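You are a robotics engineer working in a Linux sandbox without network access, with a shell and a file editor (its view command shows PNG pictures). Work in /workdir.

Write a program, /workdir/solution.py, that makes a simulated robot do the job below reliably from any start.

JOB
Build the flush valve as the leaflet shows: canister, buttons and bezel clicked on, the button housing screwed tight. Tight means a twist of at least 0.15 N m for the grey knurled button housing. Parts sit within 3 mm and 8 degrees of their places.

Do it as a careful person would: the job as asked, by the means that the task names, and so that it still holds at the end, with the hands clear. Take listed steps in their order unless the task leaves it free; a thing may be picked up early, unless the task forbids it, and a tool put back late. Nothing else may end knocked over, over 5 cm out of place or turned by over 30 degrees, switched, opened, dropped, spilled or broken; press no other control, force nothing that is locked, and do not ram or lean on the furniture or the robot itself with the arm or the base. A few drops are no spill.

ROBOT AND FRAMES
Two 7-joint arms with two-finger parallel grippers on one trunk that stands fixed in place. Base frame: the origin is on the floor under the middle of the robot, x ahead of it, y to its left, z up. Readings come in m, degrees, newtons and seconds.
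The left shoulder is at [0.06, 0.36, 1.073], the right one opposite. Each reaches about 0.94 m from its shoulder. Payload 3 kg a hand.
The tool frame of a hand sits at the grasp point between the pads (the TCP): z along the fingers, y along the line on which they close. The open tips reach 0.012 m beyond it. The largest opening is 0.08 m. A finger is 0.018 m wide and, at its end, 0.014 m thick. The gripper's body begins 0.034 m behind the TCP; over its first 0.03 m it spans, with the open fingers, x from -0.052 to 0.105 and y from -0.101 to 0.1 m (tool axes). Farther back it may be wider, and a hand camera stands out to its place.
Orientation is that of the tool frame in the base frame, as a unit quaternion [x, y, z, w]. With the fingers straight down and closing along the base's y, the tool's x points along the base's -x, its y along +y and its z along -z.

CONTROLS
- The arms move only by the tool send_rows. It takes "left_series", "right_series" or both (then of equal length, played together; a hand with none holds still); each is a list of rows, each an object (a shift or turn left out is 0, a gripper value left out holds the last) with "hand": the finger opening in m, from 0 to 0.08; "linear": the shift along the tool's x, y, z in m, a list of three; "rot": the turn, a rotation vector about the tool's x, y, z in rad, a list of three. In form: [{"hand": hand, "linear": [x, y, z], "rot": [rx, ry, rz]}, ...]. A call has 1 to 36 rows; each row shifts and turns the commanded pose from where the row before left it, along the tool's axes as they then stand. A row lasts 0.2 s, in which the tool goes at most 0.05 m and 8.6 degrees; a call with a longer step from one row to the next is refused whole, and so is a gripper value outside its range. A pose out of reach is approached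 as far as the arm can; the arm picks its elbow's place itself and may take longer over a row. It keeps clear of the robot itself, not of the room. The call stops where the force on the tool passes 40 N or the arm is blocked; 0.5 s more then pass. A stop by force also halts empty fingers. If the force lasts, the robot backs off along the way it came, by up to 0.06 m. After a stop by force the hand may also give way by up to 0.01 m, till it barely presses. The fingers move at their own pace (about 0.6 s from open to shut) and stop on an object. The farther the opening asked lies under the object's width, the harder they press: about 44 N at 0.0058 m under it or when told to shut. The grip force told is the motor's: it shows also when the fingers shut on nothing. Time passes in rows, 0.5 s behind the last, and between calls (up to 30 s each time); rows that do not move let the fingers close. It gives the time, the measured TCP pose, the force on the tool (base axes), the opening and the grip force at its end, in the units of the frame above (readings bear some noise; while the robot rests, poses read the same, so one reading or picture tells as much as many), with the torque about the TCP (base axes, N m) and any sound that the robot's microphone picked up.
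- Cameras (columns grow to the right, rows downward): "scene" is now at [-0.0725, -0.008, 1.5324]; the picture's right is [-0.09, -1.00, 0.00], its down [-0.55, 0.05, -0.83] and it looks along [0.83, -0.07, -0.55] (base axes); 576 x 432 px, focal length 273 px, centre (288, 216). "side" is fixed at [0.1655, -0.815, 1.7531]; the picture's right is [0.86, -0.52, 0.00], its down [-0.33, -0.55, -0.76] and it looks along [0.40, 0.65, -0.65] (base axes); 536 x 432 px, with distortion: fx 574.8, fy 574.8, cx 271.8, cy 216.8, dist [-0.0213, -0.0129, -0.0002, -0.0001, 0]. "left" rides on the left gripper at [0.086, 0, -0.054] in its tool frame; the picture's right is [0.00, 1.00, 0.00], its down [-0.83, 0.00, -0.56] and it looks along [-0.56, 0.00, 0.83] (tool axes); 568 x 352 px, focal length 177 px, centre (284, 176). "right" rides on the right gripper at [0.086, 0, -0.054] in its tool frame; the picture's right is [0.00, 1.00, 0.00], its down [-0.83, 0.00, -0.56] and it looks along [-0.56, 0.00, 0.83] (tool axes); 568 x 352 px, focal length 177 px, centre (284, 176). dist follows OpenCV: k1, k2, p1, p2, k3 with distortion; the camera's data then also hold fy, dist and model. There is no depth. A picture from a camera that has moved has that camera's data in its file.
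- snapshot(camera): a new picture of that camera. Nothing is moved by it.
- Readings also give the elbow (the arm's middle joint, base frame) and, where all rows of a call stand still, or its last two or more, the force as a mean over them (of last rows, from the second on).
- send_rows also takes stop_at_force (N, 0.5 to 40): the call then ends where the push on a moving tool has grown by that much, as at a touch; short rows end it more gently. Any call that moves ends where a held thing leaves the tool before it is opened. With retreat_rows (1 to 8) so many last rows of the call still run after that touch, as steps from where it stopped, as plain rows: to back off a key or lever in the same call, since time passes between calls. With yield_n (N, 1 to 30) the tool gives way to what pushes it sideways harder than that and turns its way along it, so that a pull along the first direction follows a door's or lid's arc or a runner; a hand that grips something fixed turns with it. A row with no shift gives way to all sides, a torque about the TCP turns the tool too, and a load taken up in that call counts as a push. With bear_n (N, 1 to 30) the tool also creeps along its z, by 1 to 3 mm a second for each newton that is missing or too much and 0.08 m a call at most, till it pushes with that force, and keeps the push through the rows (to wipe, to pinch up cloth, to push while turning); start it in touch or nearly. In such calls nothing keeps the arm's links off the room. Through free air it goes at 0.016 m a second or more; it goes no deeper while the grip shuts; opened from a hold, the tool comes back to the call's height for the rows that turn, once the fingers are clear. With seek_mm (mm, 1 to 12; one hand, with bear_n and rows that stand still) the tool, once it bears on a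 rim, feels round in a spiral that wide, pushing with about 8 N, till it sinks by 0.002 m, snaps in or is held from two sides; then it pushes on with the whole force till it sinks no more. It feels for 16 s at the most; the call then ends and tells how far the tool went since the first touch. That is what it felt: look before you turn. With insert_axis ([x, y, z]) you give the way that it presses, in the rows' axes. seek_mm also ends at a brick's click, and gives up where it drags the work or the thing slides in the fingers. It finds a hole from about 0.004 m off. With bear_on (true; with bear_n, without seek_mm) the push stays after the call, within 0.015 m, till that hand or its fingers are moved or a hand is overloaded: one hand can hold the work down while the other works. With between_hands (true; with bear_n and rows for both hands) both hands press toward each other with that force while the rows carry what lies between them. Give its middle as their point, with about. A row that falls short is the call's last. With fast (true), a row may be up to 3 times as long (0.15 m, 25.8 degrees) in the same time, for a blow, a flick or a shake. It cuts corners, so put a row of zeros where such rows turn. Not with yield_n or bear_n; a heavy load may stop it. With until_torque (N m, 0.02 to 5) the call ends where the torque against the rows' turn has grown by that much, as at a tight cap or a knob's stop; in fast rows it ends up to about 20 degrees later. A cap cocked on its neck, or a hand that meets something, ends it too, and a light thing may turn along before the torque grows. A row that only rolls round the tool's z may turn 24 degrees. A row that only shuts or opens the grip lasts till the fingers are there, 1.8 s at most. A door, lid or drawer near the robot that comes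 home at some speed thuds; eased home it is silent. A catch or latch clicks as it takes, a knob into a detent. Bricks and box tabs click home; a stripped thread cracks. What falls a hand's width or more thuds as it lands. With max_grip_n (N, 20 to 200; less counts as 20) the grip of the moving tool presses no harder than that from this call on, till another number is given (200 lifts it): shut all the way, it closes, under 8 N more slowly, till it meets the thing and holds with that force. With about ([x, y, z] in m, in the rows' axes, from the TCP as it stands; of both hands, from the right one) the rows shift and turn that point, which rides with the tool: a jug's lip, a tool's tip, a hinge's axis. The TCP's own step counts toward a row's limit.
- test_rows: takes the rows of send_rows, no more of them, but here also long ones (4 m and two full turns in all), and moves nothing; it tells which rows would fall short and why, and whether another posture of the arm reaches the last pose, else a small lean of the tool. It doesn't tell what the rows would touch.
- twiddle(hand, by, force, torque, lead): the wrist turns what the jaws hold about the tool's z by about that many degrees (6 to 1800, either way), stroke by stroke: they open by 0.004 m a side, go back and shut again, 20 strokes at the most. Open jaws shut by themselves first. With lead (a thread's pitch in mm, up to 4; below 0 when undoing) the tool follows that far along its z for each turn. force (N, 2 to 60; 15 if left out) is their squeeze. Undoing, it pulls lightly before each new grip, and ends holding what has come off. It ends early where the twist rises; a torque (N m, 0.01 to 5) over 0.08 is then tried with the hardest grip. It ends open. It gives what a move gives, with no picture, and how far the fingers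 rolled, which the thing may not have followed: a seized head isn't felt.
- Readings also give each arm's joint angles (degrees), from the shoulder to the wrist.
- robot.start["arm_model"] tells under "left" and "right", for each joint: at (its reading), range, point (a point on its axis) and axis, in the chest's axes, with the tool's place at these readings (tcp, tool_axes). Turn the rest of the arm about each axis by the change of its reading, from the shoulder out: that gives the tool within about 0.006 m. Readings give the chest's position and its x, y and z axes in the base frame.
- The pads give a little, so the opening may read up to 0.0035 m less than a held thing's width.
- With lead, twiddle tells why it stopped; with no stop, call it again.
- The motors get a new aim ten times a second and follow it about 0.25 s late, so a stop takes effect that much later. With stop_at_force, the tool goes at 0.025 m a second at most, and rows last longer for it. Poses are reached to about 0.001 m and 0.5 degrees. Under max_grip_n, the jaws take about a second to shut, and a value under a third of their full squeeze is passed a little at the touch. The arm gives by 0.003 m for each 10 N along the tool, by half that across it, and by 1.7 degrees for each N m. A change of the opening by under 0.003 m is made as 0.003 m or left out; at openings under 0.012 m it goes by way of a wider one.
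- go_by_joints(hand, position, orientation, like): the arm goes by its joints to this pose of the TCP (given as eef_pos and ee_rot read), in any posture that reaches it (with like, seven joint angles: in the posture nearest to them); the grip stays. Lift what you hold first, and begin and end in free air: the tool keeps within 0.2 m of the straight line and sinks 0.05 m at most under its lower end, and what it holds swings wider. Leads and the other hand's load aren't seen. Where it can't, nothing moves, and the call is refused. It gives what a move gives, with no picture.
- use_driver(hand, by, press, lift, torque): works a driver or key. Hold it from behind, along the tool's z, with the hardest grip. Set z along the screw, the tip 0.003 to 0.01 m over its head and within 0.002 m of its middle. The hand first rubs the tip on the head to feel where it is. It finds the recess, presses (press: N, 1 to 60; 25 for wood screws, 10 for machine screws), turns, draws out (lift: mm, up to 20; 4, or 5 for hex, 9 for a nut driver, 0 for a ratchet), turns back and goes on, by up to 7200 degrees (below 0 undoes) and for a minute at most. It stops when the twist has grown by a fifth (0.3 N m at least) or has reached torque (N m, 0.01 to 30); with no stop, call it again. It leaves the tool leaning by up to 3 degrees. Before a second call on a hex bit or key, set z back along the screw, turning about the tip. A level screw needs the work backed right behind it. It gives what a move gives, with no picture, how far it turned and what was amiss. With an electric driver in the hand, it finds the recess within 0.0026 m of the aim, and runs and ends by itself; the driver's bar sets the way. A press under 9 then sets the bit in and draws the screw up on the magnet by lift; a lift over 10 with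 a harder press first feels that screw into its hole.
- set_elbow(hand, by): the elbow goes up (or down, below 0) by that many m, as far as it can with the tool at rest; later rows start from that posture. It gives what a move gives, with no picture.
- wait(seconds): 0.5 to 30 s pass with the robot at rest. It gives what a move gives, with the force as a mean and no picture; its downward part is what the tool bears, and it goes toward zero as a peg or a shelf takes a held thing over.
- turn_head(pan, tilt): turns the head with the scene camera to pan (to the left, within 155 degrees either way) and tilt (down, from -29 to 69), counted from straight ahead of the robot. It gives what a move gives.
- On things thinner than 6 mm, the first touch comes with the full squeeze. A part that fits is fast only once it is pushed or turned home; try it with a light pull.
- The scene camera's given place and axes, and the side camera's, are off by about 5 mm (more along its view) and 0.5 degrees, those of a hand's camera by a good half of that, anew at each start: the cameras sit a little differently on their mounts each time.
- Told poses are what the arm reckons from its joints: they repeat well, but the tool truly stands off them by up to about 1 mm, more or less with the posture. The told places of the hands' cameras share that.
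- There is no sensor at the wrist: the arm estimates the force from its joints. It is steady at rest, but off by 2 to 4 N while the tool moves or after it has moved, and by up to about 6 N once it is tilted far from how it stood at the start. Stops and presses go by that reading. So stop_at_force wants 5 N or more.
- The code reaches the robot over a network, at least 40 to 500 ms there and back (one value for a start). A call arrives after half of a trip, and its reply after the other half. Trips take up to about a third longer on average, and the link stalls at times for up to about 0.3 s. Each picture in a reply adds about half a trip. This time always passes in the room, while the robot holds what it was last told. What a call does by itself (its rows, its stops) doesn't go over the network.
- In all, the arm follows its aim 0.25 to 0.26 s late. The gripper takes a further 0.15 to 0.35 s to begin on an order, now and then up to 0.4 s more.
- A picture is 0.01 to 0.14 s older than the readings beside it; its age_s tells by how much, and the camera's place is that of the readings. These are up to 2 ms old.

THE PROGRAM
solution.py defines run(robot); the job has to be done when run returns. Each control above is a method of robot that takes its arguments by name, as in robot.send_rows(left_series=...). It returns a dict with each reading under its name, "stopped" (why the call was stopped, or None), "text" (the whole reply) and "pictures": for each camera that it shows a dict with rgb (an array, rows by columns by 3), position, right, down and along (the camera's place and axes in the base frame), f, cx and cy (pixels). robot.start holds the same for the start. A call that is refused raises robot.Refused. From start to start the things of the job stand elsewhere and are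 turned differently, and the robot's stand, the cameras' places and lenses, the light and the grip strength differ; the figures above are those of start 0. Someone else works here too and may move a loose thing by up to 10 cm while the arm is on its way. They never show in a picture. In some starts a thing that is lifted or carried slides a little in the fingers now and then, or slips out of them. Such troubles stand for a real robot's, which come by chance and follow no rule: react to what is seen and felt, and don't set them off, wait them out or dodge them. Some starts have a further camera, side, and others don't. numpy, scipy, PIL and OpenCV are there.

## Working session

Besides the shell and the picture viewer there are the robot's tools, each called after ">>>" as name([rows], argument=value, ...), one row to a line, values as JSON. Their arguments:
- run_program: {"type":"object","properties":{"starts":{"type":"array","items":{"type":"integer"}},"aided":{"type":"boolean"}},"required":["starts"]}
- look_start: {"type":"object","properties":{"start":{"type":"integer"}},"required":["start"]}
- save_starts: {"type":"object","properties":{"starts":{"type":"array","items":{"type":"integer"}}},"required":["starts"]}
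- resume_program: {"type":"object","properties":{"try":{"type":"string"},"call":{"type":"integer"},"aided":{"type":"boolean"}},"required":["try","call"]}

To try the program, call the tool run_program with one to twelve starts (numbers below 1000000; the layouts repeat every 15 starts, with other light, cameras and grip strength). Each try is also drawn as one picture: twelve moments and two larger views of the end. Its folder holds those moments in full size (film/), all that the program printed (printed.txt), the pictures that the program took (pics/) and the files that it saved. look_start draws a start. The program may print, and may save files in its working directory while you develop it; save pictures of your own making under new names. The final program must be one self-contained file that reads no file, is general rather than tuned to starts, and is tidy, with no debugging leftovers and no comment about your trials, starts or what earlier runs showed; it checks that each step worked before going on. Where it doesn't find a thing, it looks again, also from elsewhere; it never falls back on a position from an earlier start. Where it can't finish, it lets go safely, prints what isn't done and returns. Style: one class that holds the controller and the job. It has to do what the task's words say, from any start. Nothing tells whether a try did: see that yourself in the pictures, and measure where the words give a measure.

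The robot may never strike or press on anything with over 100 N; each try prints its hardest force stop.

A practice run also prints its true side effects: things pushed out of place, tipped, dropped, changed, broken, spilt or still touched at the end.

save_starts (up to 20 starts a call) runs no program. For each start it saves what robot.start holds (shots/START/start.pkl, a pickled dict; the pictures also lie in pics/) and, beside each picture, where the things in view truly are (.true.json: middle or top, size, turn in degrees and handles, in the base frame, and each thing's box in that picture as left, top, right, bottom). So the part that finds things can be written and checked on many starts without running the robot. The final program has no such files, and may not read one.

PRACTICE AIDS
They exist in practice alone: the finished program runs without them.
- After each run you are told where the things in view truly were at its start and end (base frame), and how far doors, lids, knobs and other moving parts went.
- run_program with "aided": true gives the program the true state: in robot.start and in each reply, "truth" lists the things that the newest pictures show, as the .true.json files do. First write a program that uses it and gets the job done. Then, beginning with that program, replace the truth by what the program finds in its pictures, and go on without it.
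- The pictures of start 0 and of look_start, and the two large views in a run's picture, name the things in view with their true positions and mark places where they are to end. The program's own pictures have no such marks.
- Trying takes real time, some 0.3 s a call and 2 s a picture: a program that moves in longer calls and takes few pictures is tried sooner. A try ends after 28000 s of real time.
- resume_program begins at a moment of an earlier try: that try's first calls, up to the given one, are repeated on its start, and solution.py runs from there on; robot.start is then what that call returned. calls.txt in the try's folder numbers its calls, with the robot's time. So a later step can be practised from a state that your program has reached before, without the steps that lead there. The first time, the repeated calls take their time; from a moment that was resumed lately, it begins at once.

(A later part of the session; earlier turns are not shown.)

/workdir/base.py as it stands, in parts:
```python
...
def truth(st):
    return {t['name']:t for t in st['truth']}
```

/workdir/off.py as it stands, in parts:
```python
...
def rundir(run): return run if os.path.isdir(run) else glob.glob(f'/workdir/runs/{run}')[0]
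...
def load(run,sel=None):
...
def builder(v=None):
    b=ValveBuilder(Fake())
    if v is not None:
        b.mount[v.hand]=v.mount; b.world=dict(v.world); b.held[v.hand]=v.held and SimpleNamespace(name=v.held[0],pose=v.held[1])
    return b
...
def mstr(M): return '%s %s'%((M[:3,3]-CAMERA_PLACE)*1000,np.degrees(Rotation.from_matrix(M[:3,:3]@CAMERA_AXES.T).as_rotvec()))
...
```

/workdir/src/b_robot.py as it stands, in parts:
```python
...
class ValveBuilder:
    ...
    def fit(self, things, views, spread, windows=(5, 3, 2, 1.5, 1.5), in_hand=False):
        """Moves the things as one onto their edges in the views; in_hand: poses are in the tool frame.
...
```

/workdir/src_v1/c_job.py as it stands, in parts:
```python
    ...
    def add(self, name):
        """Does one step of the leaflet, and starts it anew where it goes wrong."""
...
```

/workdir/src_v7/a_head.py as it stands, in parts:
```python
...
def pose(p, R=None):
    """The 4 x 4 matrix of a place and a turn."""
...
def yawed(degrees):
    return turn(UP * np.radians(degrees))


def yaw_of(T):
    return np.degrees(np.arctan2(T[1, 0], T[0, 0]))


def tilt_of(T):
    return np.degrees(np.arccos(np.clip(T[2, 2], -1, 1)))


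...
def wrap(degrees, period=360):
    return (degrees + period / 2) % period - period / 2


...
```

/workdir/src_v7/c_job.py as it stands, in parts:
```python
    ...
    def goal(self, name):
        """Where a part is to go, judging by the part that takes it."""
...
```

```bash
cd /workdir && cat /tmp/t8.py /tmp/f1.py /tmp/d1.py; awk -F'[][ ]' '$2>=395 && $2<=530' runs/051_start197/log.txt | grep -v "fit \['[a-z ]*'\]" | cut -c1-250 | head -120
```

```text
import pickle,re,sys
D=pickle.load(open('runs/'+sys.argv[1]+'/trace.pkl','rb'))
for n,c,kw,t,tr in D['trace']:
    if int(sys.argv[2])<=n<=int(sys.argv[3]) and c!='fit':
        h='left' if 'left_series' in kw or kw.get('camera')=='left' else 'right'
        g=lambda k:(re.search(h+k+r': (.*)',t) or [0,''])[1].replace(' ','')
        print(n,c[:4],[float(v) if not isinstance(v,str) else v for v in kw.values()],g('_eef_pos'),g('_contact_force'),g('_gripper_width'),(re.search('heard: (.*)',t) or [0,''])[1],' '.join('%s %s,%s,%s y%g t%g;'%(x['name'].split()[0][:3]+x['name'].split()[-1][:3],*['%.0f'%(1000*v) for v in (*x['centre'][:2],x['foot_top_z'][0])],x['yaw'],x['tilt']) for x in tr or [] if any(k in x['name'] for k in sys.argv[4:])))
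exec(open('/workdir/off.py').read())
run=sys.argv[1]; calls=[int(a) for a in sys.argv[2:]]; seen=set()
def sel(n,kw):
    ok=n in calls and n not in seen and 'seat' in kw['things']; 
    if ok: seen.add(n)
    return ok
fits(run,sel,cols=3,S=420)
exec(open('/workdir/off.py').read())
for run in sys.argv[1:]:
  for d in sorted(glob.glob('runs/'+run)):
    D=pickle.load(open(d+'/trace.pkl','rb')); print(d); last=None
    for v in D['views']:
        w=v['world']; t=v['truth']
        if 'canister' in w and w['canister'][2,3]>.77:
            s=' '.join('%s %s'%(n[:4],np.round((w[n]-t[n])[:3,3]*1000,1)) for n in('seat','canister','pipe','housing') if n in w and n in t and (n=='seat' or w[n][2,3]>.755))+' '+v['hand'][0]+mstr(v['mount'])
            if s!=last: print(v['n'],s)
            last=s
[395 752s] twist -1 [0.1 0.8 0.1] roll 75 turned 735 [1.5, 0.1, 11.6] [0.1, 0.1, -0.08]
[404 761s]     fit ['seat', 'washer', 'tube', 'float', 'ring', 'canister', 'pipe', 'brace', 'housing']  3 d [ 0.42  0.86 -0.72] r [ 0.    0.   -0.36] share 0.61
[404 761s] note yaws back, seen B-S -1.2 | true S -81 H-C 20 B-S -1
[404 761s] == checkpoint housing
[404 761s] ===== green rod right pitch 10 10 rolls 0 -5 drop 2 
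[414 779s]    settle [ 0.14 -0.03  0.28]
[415 781s] grip 9.2 28.8 [-0.3, -0.5, 0.1]
[422 791s]     fit ['seat', 'washer', 'tube', 'float', 'ring', 'canister', 'pipe', 'brace', 'housing']  3 d [-0.31  0.22  0.06] r [ 0.  -0.   0.2] share 0.40
[422 791s]     fit ['seat', 'washer', 'tube', 'float', 'ring', 'canister', 'pipe', 'brace', 'housing']  3 d [-0.97  0.84  0.  ] r [ 0.   -0.    1.09] share 0.35
[422 791s]     fit ['seat', 'washer', 'tube', 'float', 'ring', 'canister', 'pipe', 'brace', 'housing']  3 d [-0.81  0.79  0.  ] r [ 0.   -0.    1.26] share 0.38
[422 791s]     fit ['seat', 'washer', 'tube', 'float', 'ring', 'canister', 'pipe', 'brace', 'housing']  3 d [-0.64  0.56  0.  ] r [-0.   -0.    0.94] share 0.39
[422 791s]     fit ['seat', 'washer', 'tube', 'float', 'ring', 'canister', 'pipe', 'brace', 'housing']  3 d [-0.54  1.01  0.  ] r [-0.   -0.    0.39] share 0.41
[422 791s]     fit ['seat', 'washer', 'tube', 'float', 'ring', 'canister', 'pipe', 'brace', 'housing']  3 d [-0.36  0.79  0.  ] r [-0.   -0.   -0.49] share 0.38
[422 791s]     fit ['seat', 'washer', 'tube', 'float', 'ring', 'canister', 'pipe', 'brace', 'housing']  3 d [-0.01  0.2   0.  ] r [-0.   -0.   -0.65] share 0.31
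[422 791s]     fit ['seat', 'washer', 'tube', 'float', 'ring', 'canister', 'pipe', 'brace', 'housing']  3 d [ 0.23 -0.24 -0.  ] r [-0.    0.   -0.07] share 0.15
[422 791s]     fit ['seat', 'washer', 'tube', 'float', 'ring', 'canister', 'pipe', 'brace', 'housing']  3 d [ 0.01 -0.19  0.  ] r [ 0.   -0.    0.82] share 0.30
[422 791s]     fit ['seat', 'washer', 'tube', 'float', 'ring', 'canister', 'pipe', 'brace', 'housing']  3 d [-0.15 -0.05 -0.  ] r [ 0.   -0.    0.23] share 0.20
[422 791s]     fit ['seat', 'washer', 'tube', 'float', 'ring', 'canister', 'pipe', 'brace', 'housing']  3 d [0.26 0.1  0.  ] r [ 0.   -0.    1.57] share 0.36
[422 791s]     fit ['seat', 'washer', 'tube', 'float', 'ring', 'canister', 'pipe', 'brace', 'housing']  3 d [ 0.03  0.41 -0.  ] r [ 0.   -0.   -0.11] share 0.23
[422 791s]     fit ['seat', 'washer', 'tube', 'float', 'ring', 'canister', 'pipe', 'brace', 'housing']  3 d [-0.15  0.02  0.  ] r [ 0.   -0.    1.29] share 0.44
[422 791s]     fit ['seat', 'washer', 'tube', 'float', 'ring', 'canister', 'pipe', 'brace', 'housing']  3 d [-0.01  0.21  0.  ] r [-0.    0.    0.02] share 0.20
[422 791s]     fit ['seat', 'washer', 'tube', 'float', 'ring', 'canister', 'pipe', 'brace', 'housing']  3 d [-0.05  0.07  0.1 ] r [ 0.   -0.    0.05] share 0.44
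[422 791s] held 0.82 [-0.2   0.76 -1.29] swing 0.1
[422 791s] note replanned True
[428 803s]     fit ['seat', 'washer', 'tube', 'float', 'ring', 'canister', 'pipe', 'brace', 'housing']  3 d [-0.16 -0.    0.12] r [0.   0.   0.21] share 0.35
[428 803s]     fit ['seat', 'washer', 'tube', 'float', 'ring', 'canister', 'pipe', 'brace', 'housing']  3 d [ 0.36  0.42 -0.  ] r [0.   0.   0.23] share 0.26
[428 803s]     fit ['seat', 'washer', 'tube', 'float', 'ring', 'canister', 'pipe', 'brace', 'housing']  3 d [ 0.06  0.13 -0.  ] r [ 0.   -0.   -0.04] share 0.26
[428 803s]     fit ['seat', 'washer', 'tube', 'float', 'ring', 'canister', 'pipe', 'brace', 'housing']  3 d [-0.05 -0.15 -0.  ] r [0.   0.   0.55] share 0.27
[428 803s]     fit ['seat', 'washer', 'tube', 'float', 'ring', 'canister', 'pipe', 'brace', 'housing']  3 d [-0.15  0.11  0.  ] r [ 0.   -0.    0.12] share 0.34
[428 803s]     fit ['seat', 'washer', 'tube', 'float', 'ring', 'canister', 'pipe', 'brace', 'housing']  3 d [-0.18  0.09  0.  ] r [-0.   -0.    0.27] share 0.26
[428 803s]     fit ['seat', 'washer', 'tube', 'float', 'ring', 'canister', 'pipe', 'brace', 'housing']  3 d [ 0.72  0.41 -0.  ] r [-0.   -0.    1.02] share 0.34
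[428 803s]     fit ['seat', 'washer', 'tube', 'float', 'ring', 'canister', 'pipe', 'brace', 'housing']  3 d [ 0.67 -0.16 -0.  ] r [-0.  -0.  -1.8] share 0.34
[428 803s]     fit ['seat', 'washer', 'tube', 'float', 'ring', 'canister', 'pipe', 'brace', 'housing']  0 d [0. 0. 0.] r [0. 0. 0.] share 0.00
[428 803s]     fit ['seat', 'washer', 'tube', 'float', 'ring', 'canister', 'pipe', 'brace', 'housing']  0 d [0. 0. 0.] r [0. 0. 0.] share 0.00
[428 803s]     fit ['seat', 'washer', 'tube', 'float', 'ring', 'canister', 'pipe', 'brace', 'housing']  3 d [ 0.25 -0.1   0.  ] r [ 0.  -0.  -0.2] share 0.15
[428 803s]     fit ['seat', 'washer', 'tube', 'float', 'ring', 'canister', 'pipe', 'brace', 'housing']  3 d [ 0.27 -0.46  0.  ] r [ 0.   -0.    0.29] share 0.22
[428 803s]     fit ['seat', 'washer', 'tube', 'float', 'ring', 'canister', 'pipe', 'brace', 'housing']  3 d [-0.04  0.16  0.  ] r [-0.    0.    0.01] share 0.23
[428 803s]     fit ['seat', 'washer', 'tube', 'float', 'ring', 'canister', 'pipe', 'brace', 'housing']  3 d [ 0.05  0.16 -0.  ] r [0.   0.   1.08] share 0.27
[428 803s]     fit ['seat', 'washer', 'tube', 'float', 'ring', 'canister', 'pipe', 'brace', 'housing']  3 d [-0.11 -0.01  0.12] r [ 0.    0.   -0.04] share 0.35
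[428 803s] note the valve is not where it was
[428 803s] == checkpoint trouble
[430 816s]   >> stopped in row 6 (right hand): the force on the tool changed by as muc 
[441 837s]     fit ['seat', 'washer', 'tube', 'float', 'ring', 'canister', 'pipe', 'brace', 'housing']  4 d [-0.1  -0.17 -0.  ] r [ 0.    0.   -0.12] share 0.22
[441 837s]     fit ['seat', 'washer', 'tube', 'float', 'ring', 'canister', 'pipe', 'brace', 'housing']  4 d [-0.27  0.04 -0.  ] r [-0.    0.    0.13] share 0.22
[441 837s]     fit ['seat', 'washer', 'tube', 'float', 'ring', 'canister', 'pipe', 'brace', 'housing']  4 d [-0.29 -0.13 -0.  ] r [-0.   -0.    0.42] share 0.23
[441 837s]     fit ['seat', 'washer', 'tube', 'float', 'ring', 'canister', 'pipe', 'brace', 'housing']  4 d [ 0.24  0.2  -0.  ] r [ 0.   -0.    0.16] share 0.37
[441 837s]     fit ['seat', 'washer', 'tube', 'float', 'ring', 'canister', 'pipe', 'brace', 'housing']  4 d [ 0.12  0.21 -0.  ] r [ 0.    0.   -0.08] share 0.26
[441 837s]     fit ['seat', 'washer', 'tube', 'float', 'ring', 'canister', 'pipe', 'brace', 'housing']  3 d [0.39 0.52 0.  ] r [-0.   -0.    0.91] share 0.16
[441 837s]     fit ['seat', 'washer', 'tube', 'float', 'ring', 'canister', 'pipe', 'brace', 'housing']  3 d [ 0.13  0.02 -0.  ] r [ 0.   -0.    1.06] share 0.17
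[441 837s]     fit ['seat', 'washer', 'tube', 'float', 'ring', 'canister', 'pipe', 'brace', 'housing']  3 d [ 0.36 -0.51 -0.  ] r [ 0.   -0.   -0.25] share 0.16
[441 837s]     fit ['seat', 'washer', 'tube', 'float', 'ring', 'canister', 'pipe', 'brace', 'housing']  3 d [ 0.23 -0.45 -0.  ] r [-0.   -0.    0.46] share 0.16
[441 837s]     fit ['seat', 'washer', 'tube', 'float', 'ring', 'canister', 'pipe', 'brace', 'housing']  4 d [ 0.15 -0.25  0.  ] r [ 0.   -0.   -0.73] share 0.45
[441 837s]     fit ['seat', 'washer', 'tube', 'float', 'ring', 'canister', 'pipe', 'brace', 'housing']  4 d [ 0.04 -0.54  0.  ] r [-0.   -0.    0.74] share 0.36
[441 837s]     fit ['seat', 'washer', 'tube', 'float', 'ring', 'canister', 'pipe', 'brace', 'housing']  4 d [-0.19 -0.1  -0.  ] r [ 0.    0.   -0.32] share 0.33
[441 837s]     fit ['seat', 'washer', 'tube', 'float', 'ring', 'canister', 'pipe', 'brace', 'housing']  4 d [0.45 0.2  0.  ] r [ 0.   -0.   -0.05] share 0.25
[450 868s]     fit ['seat', 'washer', 'tube', 'float', 'ring', 'canister', 'pipe', 'brace', 'housing']  4 d [-0.06  0.28 -0.  ] r [-0.    0.   -0.16] share 0.22
[450 868s]     fit ['seat', 'washer', 'tube', 'float', 'ring', 'canister', 'pipe', 'brace', 'housing']  4 d [0.22 0.31 0.  ] r [-0.   -0.   -0.49] share 0.23
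[450 868s]     fit ['seat', 'washer', 'tube', 'float', 'ring', 'canister', 'pipe', 'brace', 'housing']  4 d [-0.22  0.29  0.  ] r [-0.    0.    0.31] share 0.23
[450 868s]     fit ['seat', 'washer', 'tube', 'float', 'ring', 'canister', 'pipe', 'brace', 'housing']  4 d [-0.14 -0.03 -0.  ] r [-0.   -0.   -0.28] share 0.27
[450 868s]     fit ['seat', 'washer', 'tube', 'float', 'ring', 'canister', 'pipe', 'brace', 'housing']  4 d [ 0.05 -0.15 -0.  ] r [-0.    0.    0.45] share 0.23
[450 868s]     fit ['seat', 'washer', 'tube', 'float', 'ring', 'canister', 'pipe', 'brace', 'housing']  4 d [0.48 0.14 0.  ] r [ 0.    0.   -0.25] share 0.16
[450 868s]     fit ['seat', 'washer', 'tube', 'float', 'ring', 'canister', 'pipe', 'brace', 'housing']  4 d [-0.16 -0.39 -0.  ] r [ 0.   -0.    0.03] share 0.23
[450 868s]     fit ['seat', 'washer', 'tube', 'float', 'ring', 'canister', 'pipe', 'brace', 'housing']  2 d [-0.61  0.42  0.  ] r [ 0.   -0.   -0.24] share 0.23
[450 868s]     fit ['seat', 'washer', 'tube', 'float', 'ring', 'canister', 'pipe', 'brace', 'housing']  2 d [-0.08  0.25 -0.  ] r [-0.    0.   -0.54] share 0.20
[450 868s]     fit ['seat', 'washer', 'tube', 'float', 'ring', 'canister', 'pipe', 'brace', 'housing']  3 d [-0.19  0.17 -0.  ] r [ 0.    0.   -0.14] share 0.23
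[450 868s]     fit ['seat', 'washer', 'tube', 'float', 'ring', 'canister', 'pipe', 'brace', 'housing']  3 d [-0.09  0.33 -0.  ] r [ 0.    0.   -0.34] share 0.22
[450 868s]     fit ['seat', 'washer', 'tube', 'float', 'ring', 'canister', 'pipe', 'brace', 'housing']  4 d [-0.24  0.17 -0.  ] r [ 0.    0.   -0.09] share 0.28
[450 868s]     fit ['seat', 'washer', 'tube', 'float', 'ring', 'canister', 'pipe', 'brace', 'housing']  4 d [-0.02  0.02  0.  ] r [ 0.    0.   -0.06] share 0.26
[472 924s]     fit ['seat', 'washer', 'tube', 'float', 'ring', 'canister', 'pipe', 'brace', 'housing']  4 d [ 0.02  0.26 -0.  ] r [ 0.   -0.   -0.24] share 0.19
[472 924s]     fit ['seat', 'washer', 'tube', 'float', 'ring', 'canister', 'pipe', 'brace', 'housing']  4 d [-0.3   0.19 -0.  ] r [ 0.    0.   -0.41] share 0.23
[472 924s]     fit ['seat', 'washer', 'tube', 'float', 'ring', 'canister', 'pipe', 'brace', 'housing']  4 d [-0.39  0.12 -0.  ] r [-0.    0.    0.39] share 0.21
[472 924s]     fit ['seat', 'washer', 'tube', 'float', 'ring', 'canister', 'pipe', 'brace', 'housing']  4 d [ 0.08  0.59 -0.  ] r [ 0.   -0.    0.25] share 0.27
[472 924s]     fit ['seat', 'washer', 'tube', 'float', 'ring', 'canister', 'pipe', 'brace', 'housing']  4 d [ 0.05  0.42 -0.  ] r [ 0.   -0.   -0.35] share 0.23
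[472 924s]     fit ['seat', 'washer', 'tube', 'float', 'ring', 'canister', 'pipe', 'brace', 'housing']  4 d [ 0.09 -1.83  0.  ] r [-0.    0.   -0.25] share 0.55
[472 924s]     fit ['seat', 'washer', 'tube', 'float', 'ring', 'canister', 'pipe', 'brace', 'housing']  4 d [-0.87 -1.87  0.  ] r [-0.   -0.    1.52] share 0.43
[472 924s]     fit ['seat', 'washer', 'tube', 'float', 'ring', 'canister', 'pipe', 'brace', 'housing']  4 d [-0.05 -0.96 -0.  ] r [ 0.    0.   -1.74] share 0.39
[472 924s]     fit ['seat', 'washer', 'tube', 'float', 'ring', 'canister', 'pipe', 'brace', 'housing']  4 d [ 0.34 -0.45 -0.  ] r [-0.   -0.   -0.38] share 0.22
[472 924s]     fit ['seat', 'washer', 'tube', 'float', 'ring', 'canister', 'pipe', 'brace', 'housing']  2 d [-0.53 -0.63  0.  ] r [0.   0.   0.23] share 0.24
[472 924s]     fit ['seat', 'washer', 'tube', 'float', 'ring', 'canister', 'pipe', 'brace', 'housing']  2 d [ 0.   -0.43 -0.  ] r [0.   0.   0.04] share 0.22
[472 924s]     fit ['seat', 'washer', 'tube', 'float', 'ring', 'canister', 'pipe', 'brace', 'housing']  4 d [ 0.1   0.18 -0.  ] r [ 0.   -0.   -0.19] share 0.32
[472 924s]     fit ['seat', 'washer', 'tube', 'float', 'ring', 'canister', 'pipe', 'brace', 'housing']  4 d [-0.17  0.36 -0.  ] r [-0.    0.   -0.49] share 0.27
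[480 947s]     fit ['seat', 'washer', 'tube', 'float', 'ring', 'canister', 'pipe', 'brace', 'housing']  4 d [-0.05  0.27  0.  ] r [ 0.   -0.   -0.13] share 0.23
[480 947s]     fit ['seat', 'washer', 'tube', 'float', 'ring', 'canister', 'pipe', 'brace', 'housing']  4 d [0.17 0.15 0.  ] r [-0.    0.   -0.06] share 0.21
[480 947s]     fit ['seat', 'washer', 'tube', 'float', 'ring', 'canister', 'pipe', 'brace', 'housing']  4 d [-0.26  0.16  0.  ] r [-0.    0.    0.48] share 0.21
[480 947s]     fit ['seat', 'washer', 'tube', 'float', 'ring', 'canister', 'pipe', 'brace', 'housing']  4 d [-0.02 -0.1   0.  ] r [-0.   -0.   -0.12] share 0.28
[480 947s]     fit ['seat', 'washer', 'tube', 'float', 'ring', 'canister', 'pipe', 'brace', 'housing']  4 d [ 0.02  0.41 -0.  ] r [ 0.    0.   -0.19] share 0.25
[480 947s]     fit ['seat', 'washer', 'tube', 'float', 'ring', 'canister', 'pipe', 'brace', 'housing']  4 d [-0.06  0.3   0.  ] r [ 0.    0.   -0.47] share 0.27
[480 947s]     fit ['seat', 'washer', 'tube', 'float', 'ring', 'canister', 'pipe', 'brace', 'housing']  4 d [-0.06  0.12 -0.  ] r [ 0.   -0.   -0.22] share 0.24
[480 947s]     fit ['seat', 'washer', 'tube', 'float', 'ring', 'canister', 'pipe', 'brace', 'housing']  2 d [-1.5   0.04 -0.  ] r [-0.   -0.   -1.02] share 0.28
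[480 947s]     fit ['seat', 'washer', 'tube', 'float', 'ring', 'canister', 'pipe', 'brace', 'housing']  2 d [ 0.26  0.89 -0.  ] r [-0.   0.  -0.8] share 0.18
[480 947s]     fit ['seat', 'washer', 'tube', 'float', 'ring', 'canister', 'pipe', 'brace', 'housing']  3 d [-0.34  0.11 -0.  ] r [ 0.   -0.   -0.55] share 0.19
[480 947s]     fit ['seat', 'washer', 'tube', 'float', 'ring', 'canister', 'pipe', 'brace', 'housing']  3 d [ 0.05  0.72 -0.  ] r [ 0.   -0.   -0.55] share 0.18
[480 947s]     fit ['seat', 'washer', 'tube', 'float', 'ring', 'canister', 'pipe', 'brace', 'housing']  4 d [0.56 0.   0.  ] r [ 0.  -0.  -1.2] share 0.17
[480 947s]     fit ['seat', 'washer', 'tube', 'float', 'ring', 'canister', 'pipe', 'brace', 'housing']  4 d [ 0.14  0.19 -0.  ] r [ 0.  -0.   0.3] share 0.23
[489 975s]     fit ['seat', 'washer', 'tube', 'float', 'ring', 'canister', 'pipe', 'brace', 'housing']  4 d [0.01 0.13 0.  ] r [-0.    0.   -1.08] share 0.18
[489 975s]     fit ['seat', 'washer', 'tube', 'float', 'ring', 'canister', 'pipe', 'brace', 'housing']  4 d [0.04 0.21 0.  ] r [ 0.  -0.   0.9] share 0.20
[489 975s]     fit ['seat', 'washer', 'tube', 'float', 'ring', 'canister', 'pipe', 'brace', 'housing']  4 d [-0.02  0.42 -0.  ] r [0.  0.  0.9] share 0.20
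[489 975s]     fit ['seat', 'washer', 'tube', 'float', 'ring', 'canister', 'pipe', 'brace', 'housing']  4 d [-0.07  0.37  0.  ] r [-0.   -0.   -1.14] share 0.24
[489 975s]     fit ['seat', 'washer', 'tube', 'float', 'ring', 'canister', 'pipe', 'brace', 'housing']  4 d [-0.32  0.01  0.  ] r [-0.    0.   -0.53] share 0.23
[489 975s]     fit ['seat', 'washer', 'tube', 'float', 'ring', 'canister', 'pipe', 'brace', 'housing']  3 d [ 0.1  -0.02 -0.  ] r [-0.   0.  -1.6] share 0.13
[489 975s]     fit ['seat', 'washer', 'tube', 'float', 'ring', 'canister', 'pipe', 'brace', 'housing']  3 d [ 0.21 -0.11 -0.  ] r [-0.    0.   -0.27] share 0.13
[489 975s]     fit ['seat', 'washer', 'tube', 'float', 'ring', 'canister', 'pipe', 'brace', 'housing']  3 d [ 0.43 -0.19 -0.  ] r [-0.    0.   -0.26] share 0.19
[489 975s]     fit ['seat', 'washer', 'tube', 'float', 'ring', 'canister', 'pipe', 'brace', 'housing']  3 d [-0.22 -0.32  0.  ] r [-0.    0.    0.29] share 0.15
[489 975s]     fit ['seat', 'washer', 'tube', 'float', 'ring', 'canister', 'pipe', 'brace', 'housing']  3 d [-0.28  0.4   0.  ] r [ 0.   -0.   -0.04] share 0.13
[489 975s]     fit ['seat', 'washer', 'tube', 'float', 'ring', 'canister', 'pipe', 'brace', 'housing']  3 d [0.06 0.55 0.  ] r [0.   0.   0.84] share 0.14
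[489 975s]     fit ['seat', 'washer', 'tube', 'float', 'ring', 'canister', 'pipe', 'brace', 'housing']  3 d [-0.25 -0.15  0.  ] r [-0.    0.    0.72] share 0.12
[489 975s]     fit ['seat', 'washer', 'tube', 'float', 'ring', 'canister', 'pipe', 'brace', 'housing']  3 d [-0.06  0.1  -0.  ] r [ 0.   -0.   -0.11] share 0.12
[511 1030s]     fit ['seat', 'washer', 'tube', 'float', 'ring', 'canister', 'pipe', 'brace', 'housing']  4 d [-0.14  0.74  0.  ] r [ 0.   -0.    0.26] share 0.21
[511 1030s]     fit ['seat', 'washer', 'tube', 'float', 'ring', 'canister', 'pipe', 'brace', 'housing']  4 d [0.21 0.83 0.  ] r [ 0.    0.   -0.97] share 0.22
[511 1030s]     fit ['seat', 'washer', 'tube', 'float', 'ring', 'canister', 'pipe', 'brace', 'housing']  4 d [-0.47  0.36  0.  ] r [0.   0.   1.62] share 0.25
[511 1030s]     fit ['seat', 'washer', 'tube', 'float', 'ring', 'canister', 'pipe', 'brace', 'housing']  4 d [-0.58  0.05  0.  ] r [ 0.   -0.   -1.87] share 0.24
[511 1030s]     fit ['seat', 'washer', 'tube', 'float', 'ring', 'canister', 'pipe', 'brace', 'housing']  4 d [-0.28  0.17 -0.  ] r [-0.    0.    0.17] share 0.26
[511 1030s]     fit ['seat', 'washer', 'tube', 'float', 'ring', 'canister', 'pipe', 'brace', 'housing']  1 d [-0.8   0.56 -0.  ] r [ 0.   -0.   -1.07] share 0.14
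[511 1030s]     fit ['seat', 'washer', 'tube', 'float', 'ring', 'canister', 'pipe', 'brace', 'housing']  1 d [-0.66  0.57 -0.  ] r [-0.    0.   -1.21] share 0.14
[511 1030s]     fit ['seat', 'washer', 'tube', 'float', 'ring', 'canister', 'pipe', 'brace', 'housing']  2 d [ 0.68 -0.54  0.  ] r [0.   0.   0.38] share 0.17
[511 1030s]     fit ['seat', 'washer', 'tube', 'float', 'ring', 'canister', 'pipe', 'brace', 'housing']  2 d [ 0.7  -0.57  0.  ] r [ 0.    0.   -0.15] share 0.18
[511 1030s]     fit ['seat', 'washer', 'tube', 'float', 'ring', 'canister', 'pipe', 'brace', 'housing']  4 d [-0.33  0.22 -0.  ] r [-0.    0.   -0.44] share 0.35
[511 1030s]     fit ['seat', 'washer', 'tube', 'float', 'ring', 'canister', 'pipe', 'brace', 'housing']  4 d [ 0.04 -0.46  0.  ] r [ 0.   -0.    0.54] share 0.36
[511 1030s]     fit ['seat', 'washer', 'tube', 'float', 'ring', 'canister', 'pipe', 'brace', 'housing']  2 d [-1.37  0.18 -0.  ] r [ 0.   -0.   -0.36] share 0.16
[511 1030s]     fit ['seat', 'washer', 'tube', 'float', 'ring', 'canister', 'pipe', 'brace', 'housing']  2 d [-0.83  0.2  -0.  ] r [ 0.   -0.    0.06] share 0.16
```

```bash
cd /workdir && python /tmp/f1.py 051_start197 404 422 428; cat > /tmp/d2.py <<'EOF'
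exec(open('/workdir/off.py').read())
d=rundir(sys.argv[1]); D=pickle.load(open(d+'/trace.pkl','rb')); last=None
for v in D['views']:
    if int(sys.argv[2])<=v['n']<=int(sys.argv[3]):
        w=v['world']; t=v['truth']
        s=' '.join('%s %s y%.0f/%.0f%s'%(n[:4],np.round((w[n]-t[n])[:3,3]*1000,1),yaw_of(w[n]),yaw_of(t[n]),' t%.0f'%tilt_of(w[n]) if tilt_of(w[n])>.5 else '') for n in('seat','canister','pipe','brace','housing') if n in w and n in t)
        if s!=last: print(v['n'],v['hand'][0],s,mstr(v['mount']))
        last=s
EOF
python /tmp/d2.py 051_start197 240 560
```

```text
240 r seat [ 1.5 -0.6  0.5] y-82/-82 cani [ 1.4 -0.8  0.5] y-82/-99 brac [ 0.7 -0.1  0. ] y112/-68 hous [1.3 0.4 0. ] y-65/-66 [0.27 0.41 2.09] [-0.04  0.22 -0.36]
248 r seat [1.4 2.7 0.6] y-81/-82 cani [1.2 1.3 0.5] y-82/-99 pipe [0.8 3.3 0. ] y98/9 brac [ 0.7 -0.1  0. ] y112/-68 hous [1.3 0.4 0. ] y-65/-66 [0.09 0.41 1.06] [-0.04  0.22 -0.36]
251 l seat [1.4 2.7 0.6] y-81/-82 cani [1.2 1.3 0.5] y-82/-99 pipe [1.  3.2 0.6] y-81/9 brac [ 0.7 -0.1  0. ] y112/-68 hous [1.3 0.4 0. ] y-65/-66 [-0.32  0.21  1.34] [-0.    0.18 -0.25]
262 l seat [1.4 2.7 0.6] y-81/-82 cani [1.2 1.3 0.5] y-82/-99 pipe [1.  3.2 0.6] y-81/9 hous [1.3 0.4 0. ] y-65/-66 [-0.32  0.22  1.99] [-0.    0.18 -0.25]
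273 l seat [1.1 1.6 0.6] y-81/-82 cani [ 0.8 -0.   0.3] y-81/-99 pipe [0.9 2.1 0.6] y-81/9 brac [1.2 0.  0.9] y99/-81 hous [1.3 0.4 0. ] y-65/-66 [-0.33  0.22  1.3 ] [-0.    0.18 -0.25]
275 l seat [1.1 1.6 0.6] y-81/-82 cani [ 0.8 -0.   0.3] y-81/-99 pipe [0.9 2.1 0.6] y-81/9 brac [0.5 0.4 0.3] y-81/-81 hous [1.3 0.4 0. ] y-65/-66 [-0.33  0.22  1.3 ] [-0.    0.18 -0.25]
290 l seat [1.1 1.6 0.6] y-81/-82 cani [ 0.8 -0.   0.3] y-81/-99 pipe [0.9 2.1 0.6] y-81/9 brac [0.5 0.4 0.3] y-81/-81 [-0.33  0.22  1.69] [-0.    0.18 -0.25]
298 l seat [1.1 1.6 0.6] y-81/-82 cani [ 0.8 -0.   0.3] y-81/-99 pipe [0.9 2.1 0.6] y-81/9 brac [0.5 0.4 0.3] y-81/-81 hous [0.4 0.6 0. ] y-57/-57 [-0.33  0.22  1.69] [-0.    0.18 -0.25]
310 l seat [1.1 1.6 0.6] y-81/-82 cani [ 0.8 -0.   0.3] y-81/-99 pipe [0.9 2.1 0.6] y-81/9 brac [0.5 0.4 0.3] y-81/-81 [-0.33  0.22  1.92] [-0.    0.18 -0.25]
325 l seat [1.2 1.3 0.6] y-81/-82 cani [ 0.7 -0.2  0.3] y-81/-100 pipe [2.3 1.9 0.6] y-81/9 brac [0.7 0.1 1.3] y-80/-81 hous [ 0.1  0.7 -0.1] y124/124 [-0.33  0.22  1.39] [-0.    0.18 -0.25]
344 l seat [1.8 1.1 0.6] y-82/-82 cani [ 1.4 -0.3  0.3] y-82/-100 pipe [2.1 1.5 0.6] y-82/9 brac [ 0.9 -0.2  2.3] y-81/-80 hous [0.6 0.5 0.5] y-166/-166 [-0.33  0.22  1.49] [-0.    0.18 -0.25]
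363 l seat [ 2.1 -0.2  0.6] y-82/-82 cani [ 1.6 -1.6  0.3] y-82/-100 pipe [2.  0.2 0.6] y-82/9 brac [ 1.  -1.5  0.3] y-82/-81 hous [ 0.5 -0.9  0.5] y-58/-58 [-0.33  0.22  1.81] [-0.    0.18 -0.25]
400 l seat [ 2.3 -1.9  0.6] y-83/-81 cani [ 2.6 -2.4  0.3] y-83/-101 pipe [ 0.5 -1.6  0.6] y-83/9 brac [ 2.7 -3.3  0.3] y-82/-82 hous [1.  0.3 0.3] y-83/-81 [-0.33  0.22  2.12] [-0.    0.18 -0.25]
407 r seat [ 2.3 -0.4  0.7] y-83/-81 cani [ 3.  -1.5  0.3] y-83/-101 pipe [ 0.3 -0.1  0.7] y-83/9 brac [ 2.3 -0.1  0.5] y-84/-82 hous [1.5 0.6 0.5] y-81/-81 [0.09 0.41 1.06] [-0.04  0.22 -0.36]
424 r seat [-39.9 -84.3   0. ] y31/-81 cani [-37.5 -82.7  -0.4] y31/-101 pipe [0.3 3.7 0. ] y31/9 brac [-18.6 -40.8  -0.2] y30/-82 hous [-38.9 -85.    0.2] y33/-81 [-0.    0.41  0.53] [-0.04  0.22 -0.36]
530 l seat [ 2.3 -0.5 -0. ] y-81/-81 cani [ 3.  -1.6 -0.4] y-81/-101 pipe [ 2.5  0.1 -0. ] y-81/9 brac [ 3.4 -0.  -0.2] y-82/-82 hous [1.4 0.6 0.2] y-79/-81 [-0.33  0.22  1.4 ] [-0.    0.18 -0.25]
552 l seat [ 2.1 -0.5 -0. ] y-82/-81 cani [ 2.9 -1.7 -0.4] y-82/-101 pipe [ 1.4 -0.1 -0. ] y-82/9 brac [ 2.8 -0.1 -0.2] y-83/-82 hous [1.3 0.5 0.4] y-81/-81 [-0.33  0.23  1.61] [-0.    0.18 -0.25]
```

View /tmp/a.png

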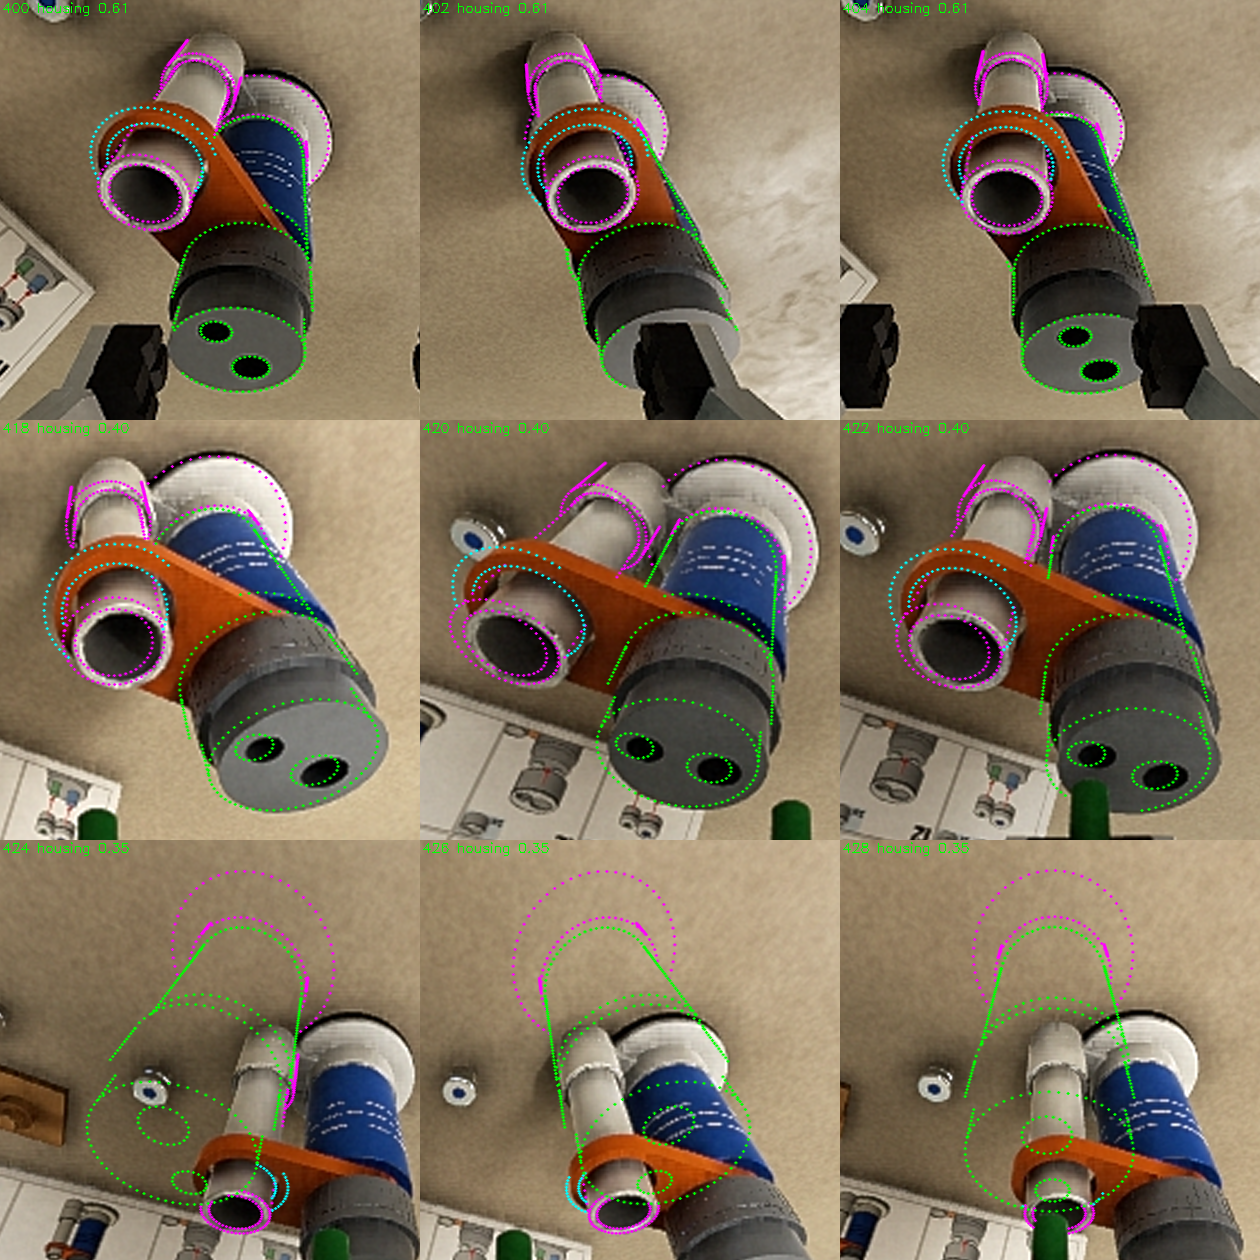

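```bash
cd /workdir && cat > /tmp/v1.py <<'EOF'
exec(open('/workdir/off.py').read())
def trued(b,valve):
    keep=b.world; b.world=dict(keep); b.world.update(valve); out={'seat':valve['seat']}
    for n in list(valve)[1:]:
        W=valve[n]; G=b.goal(n)
        if n=='brace':
            yaw=yaw_of(G)+wrap(yaw_of(W)-yaw_of(G),180); p=b.world['canister'][:3,3]+yawed(yaw)[:,0]*.029
            T=pose([*p[:2],W[2,3]],yawed(yaw))
        else: T=pose([*G[:2,3],W[2,3]],yawed(yaw_of(W)))
        b.world[n]=out[n]=T
    b.world=keep; return out
LONG=(8,8,6,6,4,4,3,3,2,2,1.5,1.5)
rows=[]
for d in sorted(glob.glob('runs/'+sys.argv[1])):
    D=pickle.load(open(d+'/trace.pkl','rb')); seen=set(); jobs=[]
    for n,c,kw,_,_ in D['trace']:
        if c=='fit' and 'canister' in kw['things'] and 'seat' in kw['things'] and tuple(kw['spread'])==(3,3,1,0,0,4) and n not in seen:
            seen.add(n); jobs.append((n,kw))
    need={k for n,kw in jobs for k in kw['views']}
    V,tr=load(d,lambda i,n:n in need)
    for n,kw in jobs:
        views=[V[k] for k in kw['views']]; v=views[-1]; b=builder(v); b.mount=kw['mount']; b.world=dict(kw['world']); h=kw['held'][v.hand]; b.held[v.hand]=h and SimpleNamespace(name=h[0],pose=h[1])
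        if np.linalg.norm((kw['things']['seat']-v.truth['seat'])[:2,3])>.008: continue
        tv=trued(b,kw['things'])
        r=[kw['out'][1]]
        for th,w in ((kw['things'],LONG),(tv,(5,3,2,1.5,1.5)),(tv,LONG)):
            b.world.update(th); r.append(b.fit(th,views,kw['spread'],w)[1])
        rows.append(r)
        if min(r)<.48: print(d[5:],n,list(kw['things'])[-1],np.array(r),flush=True)
R=np.array(rows); print(len(R),'mean',R.mean(0),'min',R.min(0),'p5',np.percentile(R,5,axis=0))
EOF
(python /tmp/v1.py '050*' > /tmp/v1a.txt 2>&1 &); timeout 570 python /tmp/v1.py '051*'; cat /tmp/v1a.txt
```

```text
051_start190 337 housing [0.48 0.45 0.38 0.63]
051_start190 342 housing [0.44 0.47 0.47 0.61]
051_start190 368 housing [0.41 0.4  0.34 0.33]
051_start190 373 housing [0.43 0.43 0.28 0.66]
051_start190 403 housing [0.45 0.44 0.28 0.31]
051_start190 408 housing [0.37 0.37 0.23 0.27]
051_start190 442 housing [0.41 0.41 0.23 0.24]
051_start191 381 housing [0.56 0.7  0.45 0.8 ]
051_start197 266 pipe [0.73 0.76 0.46 0.83]
051_start197 422 housing [0.4  0.72 0.38 0.82]
051_start197 573 green rod [0.46 0.72 0.46 0.69]
051_start198 281 housing [0.61 0.61 0.47 0.64]
051_start198 300 housing [0.61 0.61 0.46 0.65]
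130 mean [0.7  0.72 0.68 0.72] min [0.37 0.37 0.23 0.24] p5 [0.45 0.53 0.41 0.59]
050_start176 343 housing [0.46 0.48 0.5  0.52]
050_start176 359 housing [0.47 0.45 0.42 0.54]
050_start176 393 housing [0.38 0.51 0.38 0.52]
050_start176 409 housing [0.31 0.45 0.32 0.44]
050_start185 349 housing [0.42 0.76 0.42 0.76]
```

```bash
cd /workdir && cat /tmp/v1a.txt | tail -5; python /tmp/f1.py 051_start190 337 368 403; python /tmp/d2.py 051_start190 200 700 | cut -c1-260; python sm.py 051_start190 | cut -c1-330
```

```text
050_start176 343 housing [0.46 0.48 0.5  0.52]
050_start176 359 housing [0.47 0.45 0.42 0.54]
050_start176 393 housing [0.38 0.51 0.38 0.52]
050_start176 409 housing [0.31 0.45 0.32 0.44]
050_start185 349 housing [0.42 0.76 0.42 0.76]
204 r seat [-0.2 -1.   0.1] y-58/-58 cani [ 0.9 -0.3  0.1] y-58/-93 brac [ 0.  -1.6  0. ] y73/-107 hous [ 0.1 -0.6  0. ] y-70/-73 [ 1.16 -1.53 -4.81] [-0.05 -0.1   0.32]
215 r seat [ 0.1 -1.   0.2] y-58/-58 cani [ 0.8 -0.3  0.1] y-58/-93 pipe [ 0.9 -0.4 -0.1] y-39/-113 brac [ 0.  -1.6  0. ] y73/-107 hous [ 0.1 -0.6  0. ] y-70/-73 [ 1.13 -1.53 -5.07] [-0.05 -0.1   0.32]
218 l seat [ 0.1 -1.   0.2] y-58/-58 cani [ 0.8 -0.3  0.1] y-58/-93 pipe [ 0.8 -0.5  0.2] y-58/-113 brac [ 0.  -1.6  0. ] y73/-107 hous [ 0.1 -0.6  0. ] y-70/-73 [ 0.23  0.77 -0.09] [-0.18  0.01  0.08]
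230 l seat [ 0.1 -1.   0.2] y-58/-58 cani [ 0.8 -0.3  0.1] y-58/-93 pipe [ 0.8 -0.5  0.2] y-58/-113 hous [ 0.1 -0.6  0. ] y-70/-73 [0.32 0.77 0.4 ] [-0.18  0.01  0.08]
240 l seat [ 0.1 -1.2  0.2] y-58/-58 cani [-0.2 -0.5  0.1] y-58/-93 pipe [ 0.7 -0.8  0.2] y-58/-113 brac [ 0.8 -1.2  3.4] y122/-58 hous [ 0.1 -0.6  0. ] y-70/-73 [ 0.23  0.78 -0.09] [-0.18  0.01  0.08]
242 l seat [ 0.1 -1.2  0.2] y-58/-58 cani [-0.2 -0.5  0.1] y-58/-93 pipe [ 0.7 -0.8  0.2] y-58/-113 brac [ 0.2 -1.1  3.1] y-58/-58 hous [ 0.1 -0.6  0. ] y-70/-73 [ 0.23  0.78 -0.09] [-0.18  0.01  0.08]
254 l seat [ 0.1 -1.2  0.2] y-58/-58 cani [-0.2 -0.5  0.1] y-58/-93 pipe [ 0.7 -0.8  0.2] y-58/-113 brac [ 0.2 -1.1  3.1] y-58/-58 [0.25 0.78 0.14] [-0.18  0.01  0.08]
266 l seat [ 0.1 -0.2  0.2] y-58/-58 cani [-0.  -0.6  0. ] y-58/-93 pipe [-0.4 -0.8  0.2] y-58/-113 brac [-0.8 -0.1  3.1] y-58/-58 hous [-0.1 -0.9  0. ] y-45/-46 [0.24 0.78 0.02] [-0.18  0.01  0.08]
283 l seat [ 1.3 -1.3  0.2] y-59/-58 cani [ 1.1 -0.7  0. ] y-59/-93 pipe [ 0.3 -1.3  0.2] y-59/-113 brac [ 0.1 -1.4  4.1] y-59/-58 hous [ 1.1 -0.8 -0.3] y25/25 [0.24 0.78 0.35] [-0.18  0.01  0.08]
300 l seat [ 0.9 -1.1  0.2] y-59/-58 cani [ 0.8 -0.5  0. ] y-59/-94 pipe [-0.2 -1.1  0.2] y-59/-113 brac [-0.3 -1.2  1.1] y-59/-58 hous [ 0.5 -0.7  0.3] y94/95 [0.24 0.78 0.17] [-0.18  0.01  0.08]
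337 l seat [ 2.1 -3.9  0.2] y-59/-57 cani [ 1.8 -3.4  0. ] y-59/-97 pipe [ 0.7 -4.1  0.2] y-59/-117 brac [ 2.6 -3.1  0.1] y-59/-62 hous [-0.2 -1.   0. ] y-64/-63 [0.24 0.78 0.23] [-0.18  0.01  0.08]
340 l seat [ 0.9 -2.9  0.2] y-56/-57 cani [ 1.9 -2.7  0. ] y-59/-97 pipe [ 2.1 -1.4  0.2] y-56/-117 brac [ 2.1 -2.1  0.1] y-60/-62 hous [ 0.1 -0.4  0. ] y-61/-63 [ 0.24  0.78 -0.15] [-0.18  0.01  0.08]
368 l seat [ 3.6 -5.2  0.2] y-56/-54 cani [ 4.  -5.5  0. ] y-60/-91 pipe [ 0.9 -6.3  0.2] y-56/-114 brac [ 1.  -6.9  0.1] y-61/-56 hous [ 0.2 -1.5  0. ] y-60/-57 [ 0.24  0.78 -0.09] [-0.18  0.01  0.08]
371 l seat [ 3.3 -2.5  0.3] y-54/-54 cani [ 4.7 -4.   0. ] y-50/-91 pipe [ 2.3 -2.4  0.3] y-54/-114 brac [8.4 0.2 0.1] y-45/-56 hous [ 0.2 -0.7  0. ] y-58/-57 [0.24 0.78 0.12] [-0.18  0.01  0.08]
403 l seat [ 5.1 -4.3  0.3] y-54/-59 cani [ 7.5 -6.   0. ] y-49/-99 pipe [ 9.4 -1.4  0.3] y-54/-119 brac [14.3  1.3  0.1] y-44/-64 hous [ 0.2 -1.6  0. ] y-71/-66 [0.24 0.78 0.15] [-0.18  0.01  0.08]
406 l seat [ 5.8 -4.7  0.3] y-57/-59 cani [ 8.1 -5.5  0. ] y-50/-99 pipe [ 7.6 -3.6  0.3] y-57/-119 brac [14.9  1.3  0. ] y-46/-64 hous [ 0.7 -0.9  0. ] y-64/-66 [0.24 0.78 0.21] [-0.18  0.01  0.08]
435 l seat [ 5.7 -5.9  0.3] y-57/-60 cani [ 7.2 -6.6  0. ] y-50/-102 pipe [ 9.9 -4.5  0.3] y-57/-119 brac [16.1  0.4  0. ] y-46/-66 hous [-0.3 -0.9  0. ] y-70/-69 [0.24 0.78 0.12] [-0.18  0.01  0.08]
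438 l seat [ 5.5 -5.5  0.3] y-57/-60 cani [ 7.2 -6.1  0. ] y-50/-102 pipe [ 9.8 -4.1  0.3] y-57/-119 brac [15.1 -1.3 -0. ] y-51/-66 hous [-0.3 -0.3  0. ] y-71/-69 [0.24 0.78 0.02] [-0.18  0.01  0.08]
468 l seat [ 6.9 -7.6  0.3] y-57/-59 cani [ 8.5 -8.3  0. ] y-50/-102 pipe [10.1 -6.2  0.3] y-57/-119 brac [16.4 -3.5 -0. ] y-51/-66 hous [-0.1 -0.9  0. ] y-70/-69 [0.24 0.78 0.09] [-0.18  0.01  0.08]
471 r seat [ 6.4 -7.   0.3] y-53/-59 cani [ 8.4 -8.1  0. ] y-50/-102 pipe [12.4 -3.6  0.3] y-53/-119 brac [16.8 -1.7  0. ] y-49/-66 hous [-0.2 -0.6 -0. ] y-71/-69 [ 1.13 -1.53 -5.07] [-0.05 -0.1   0.32]
492 r seat [ 6.5 -6.8  0.3] y-54/-59 cani [ 8.5 -7.9  0. ] y-51/-102 pipe [11.9 -3.8  0.3] y-54/-119 brac [16.7 -1.7  0. ] y-49/-66 hous [ 0.  -0.4  0.2] y-69/-69 [ 1.14 -1.53 -5.02] [-0.05 -0.1   0.32]
658 l seat [ 6.4 -7.   0.3] y-53/-59 cani [ 8.4 -8.1  0. ] y-51/-102 pipe [12.3 -3.7  0.3] y-53/-119 brac [16.8 -1.7  0. ] y-49/-66 hous [-0.1 -0.6  0.2] y-69/-69 [0.24 0.78 0.16] [-0.18  0.01  0.08]
680 l seat [ 6.2 -7.2  0.3] y-54/-59 cani [ 8.2 -8.2  0. ] y-51/-102 pipe [12.  -3.9  0.3] y-54/-119 brac [16.5 -1.9  0. ] y-49/-66 hous [-0.3 -0.8  0.2] y-69/-69 [ 0.24  0.77 -0.03] [-0.18  0.01  0.08]
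## runs/051_start190
44/96s seat left [-30. -25.   0.] .79 g15.2
59/149s washer right p5 5 -20 29 d12 .85 g44.5 .81 h.73 H.73 o v12.17 <moved washer [  0.   0. -12.] yaw 0> .88 .30 .16
84/195s tube left p5 5 -30 5 d0 .84 g21.8 .80 .82 h.72 H.72 o v-0.55 .73
110/240s float left p5 5 20 2 d43 .74 g44.5 .70 .64 h.63 H.63 o v43.06 <moved float [  0.   1. -42.] yaw -1> .76 .53 .38 .32 .23 .27 .40 .20
135/287s ring left p5 5 0 4 d21 .57 g36.5 .69 .58 h.66 H.66 o v21.13 <moved ring [  0.   0. -20.] yaw 0> .76 .49 .28 .14
161/334s canister left p10 10 0 4 d0 .71 g32.4 .68 .73 h.74 H.74 o v1.66 SNAP click28
189/389s pipe right p5 5 0 55 d0 .87 g28.9 .77 .81 h.82 H.82 o v-0.32 .83
215/433s brace left p10 10 -105 -29 d0 .95 .21 g44.1 .72 .75 h.64 H.64 o v0.34 .52 .76 .59
240/479s housing left p5 5 -20 21 d0 .86 .20 g47.5 .61 .67 h.89 H.89 o v0.24 .72 g47.3 .74 g47.5 .73 g47.2 turned 750.1 <yaws tight | true S -62 H-C 33 B-S -11> .48 <yaws back, seen B-S -4.2 | true S -57 H-C 34 B-S -5> .44 g47.5 turned 752.8 <yaws tight | true S -60 H-C 32 B-S -12> .41 .22 .34 .35 .42 .43 .17 .15 .21 .22 .24 .20
468/918s green rod right p5 5 0 -2 d2 .88 g9.1 .46 h.47 H.98 o v1.36 .75
492/966s blue rod right p5 5 0 -35 d2 .89 g12.0 .41 .25 .30 .36 .41 .30 .00 .00 .00 .00 .22 .18 .19 .07 .42 <the valve is not where it was> .24 .26 .29 .44 .33 .18 .25 .09 .08 .16 .15 .18 .17 .32 .31 .38 .40 .31 .30 .33 .21 .23 .20 .22 .18 .21 .24 .26 .29 .47 .33 .20 .25 .18 .18 .08 .08 .15 .17 .32 .36 .36 .35 .30 .44 .37 .34 .4
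656/1428s blue rod left p0 0 -10 -2 d1 .95 .95 g12.0 .53 h.62 H.75 o v1.13 .84
680/1481s small button left p10 10 0 -16 d0 .90 g15.3 .46 h.70 H.70 o v1.05 SNAP click14
703/1523s large button right p5 5 -10 -59 d0 .91 g22.6 .39 .23 .27 .30 .40 .25 .00 .00 .15 .10 .16 .12 .19 .14 .41 <the valve is not where it was> .27 .27 .31 .42 .28 .13 .13 .18 .15 .19 .16 .16 .18 .30 .33 .38 .38 .29 .02 .03 .19 .19 .23 .23 .26 .28 .25 .26 .31 .41 .27 .20 .15 .16 .16 .18 .17 .18 .18 .37 .30 .35 .32 .28 .50 .41
936/2190s large button left p0 0 60 -22 d0 <moved large button [ -8. -47.   0.] yaw 0> <moved large button [ -8. -50.   0.] yaw -1> .01 <the large button is not where it was> .83 .42 .39 .54 .54 .44 .41 .36 .33 <found large button [ 583.8 -174.1  740. ] yaw 0.0 tilt 0.0>
953/2235s large button left p0 0 40 -28 d0 .82 g23.0 .53 h.78 H.78 o SNAP v0.07
981/2293s bezel right p5 5 0 3 d0 .98 g54.3 .48 h.91 H.91 o v0.7 SNAP click18
```

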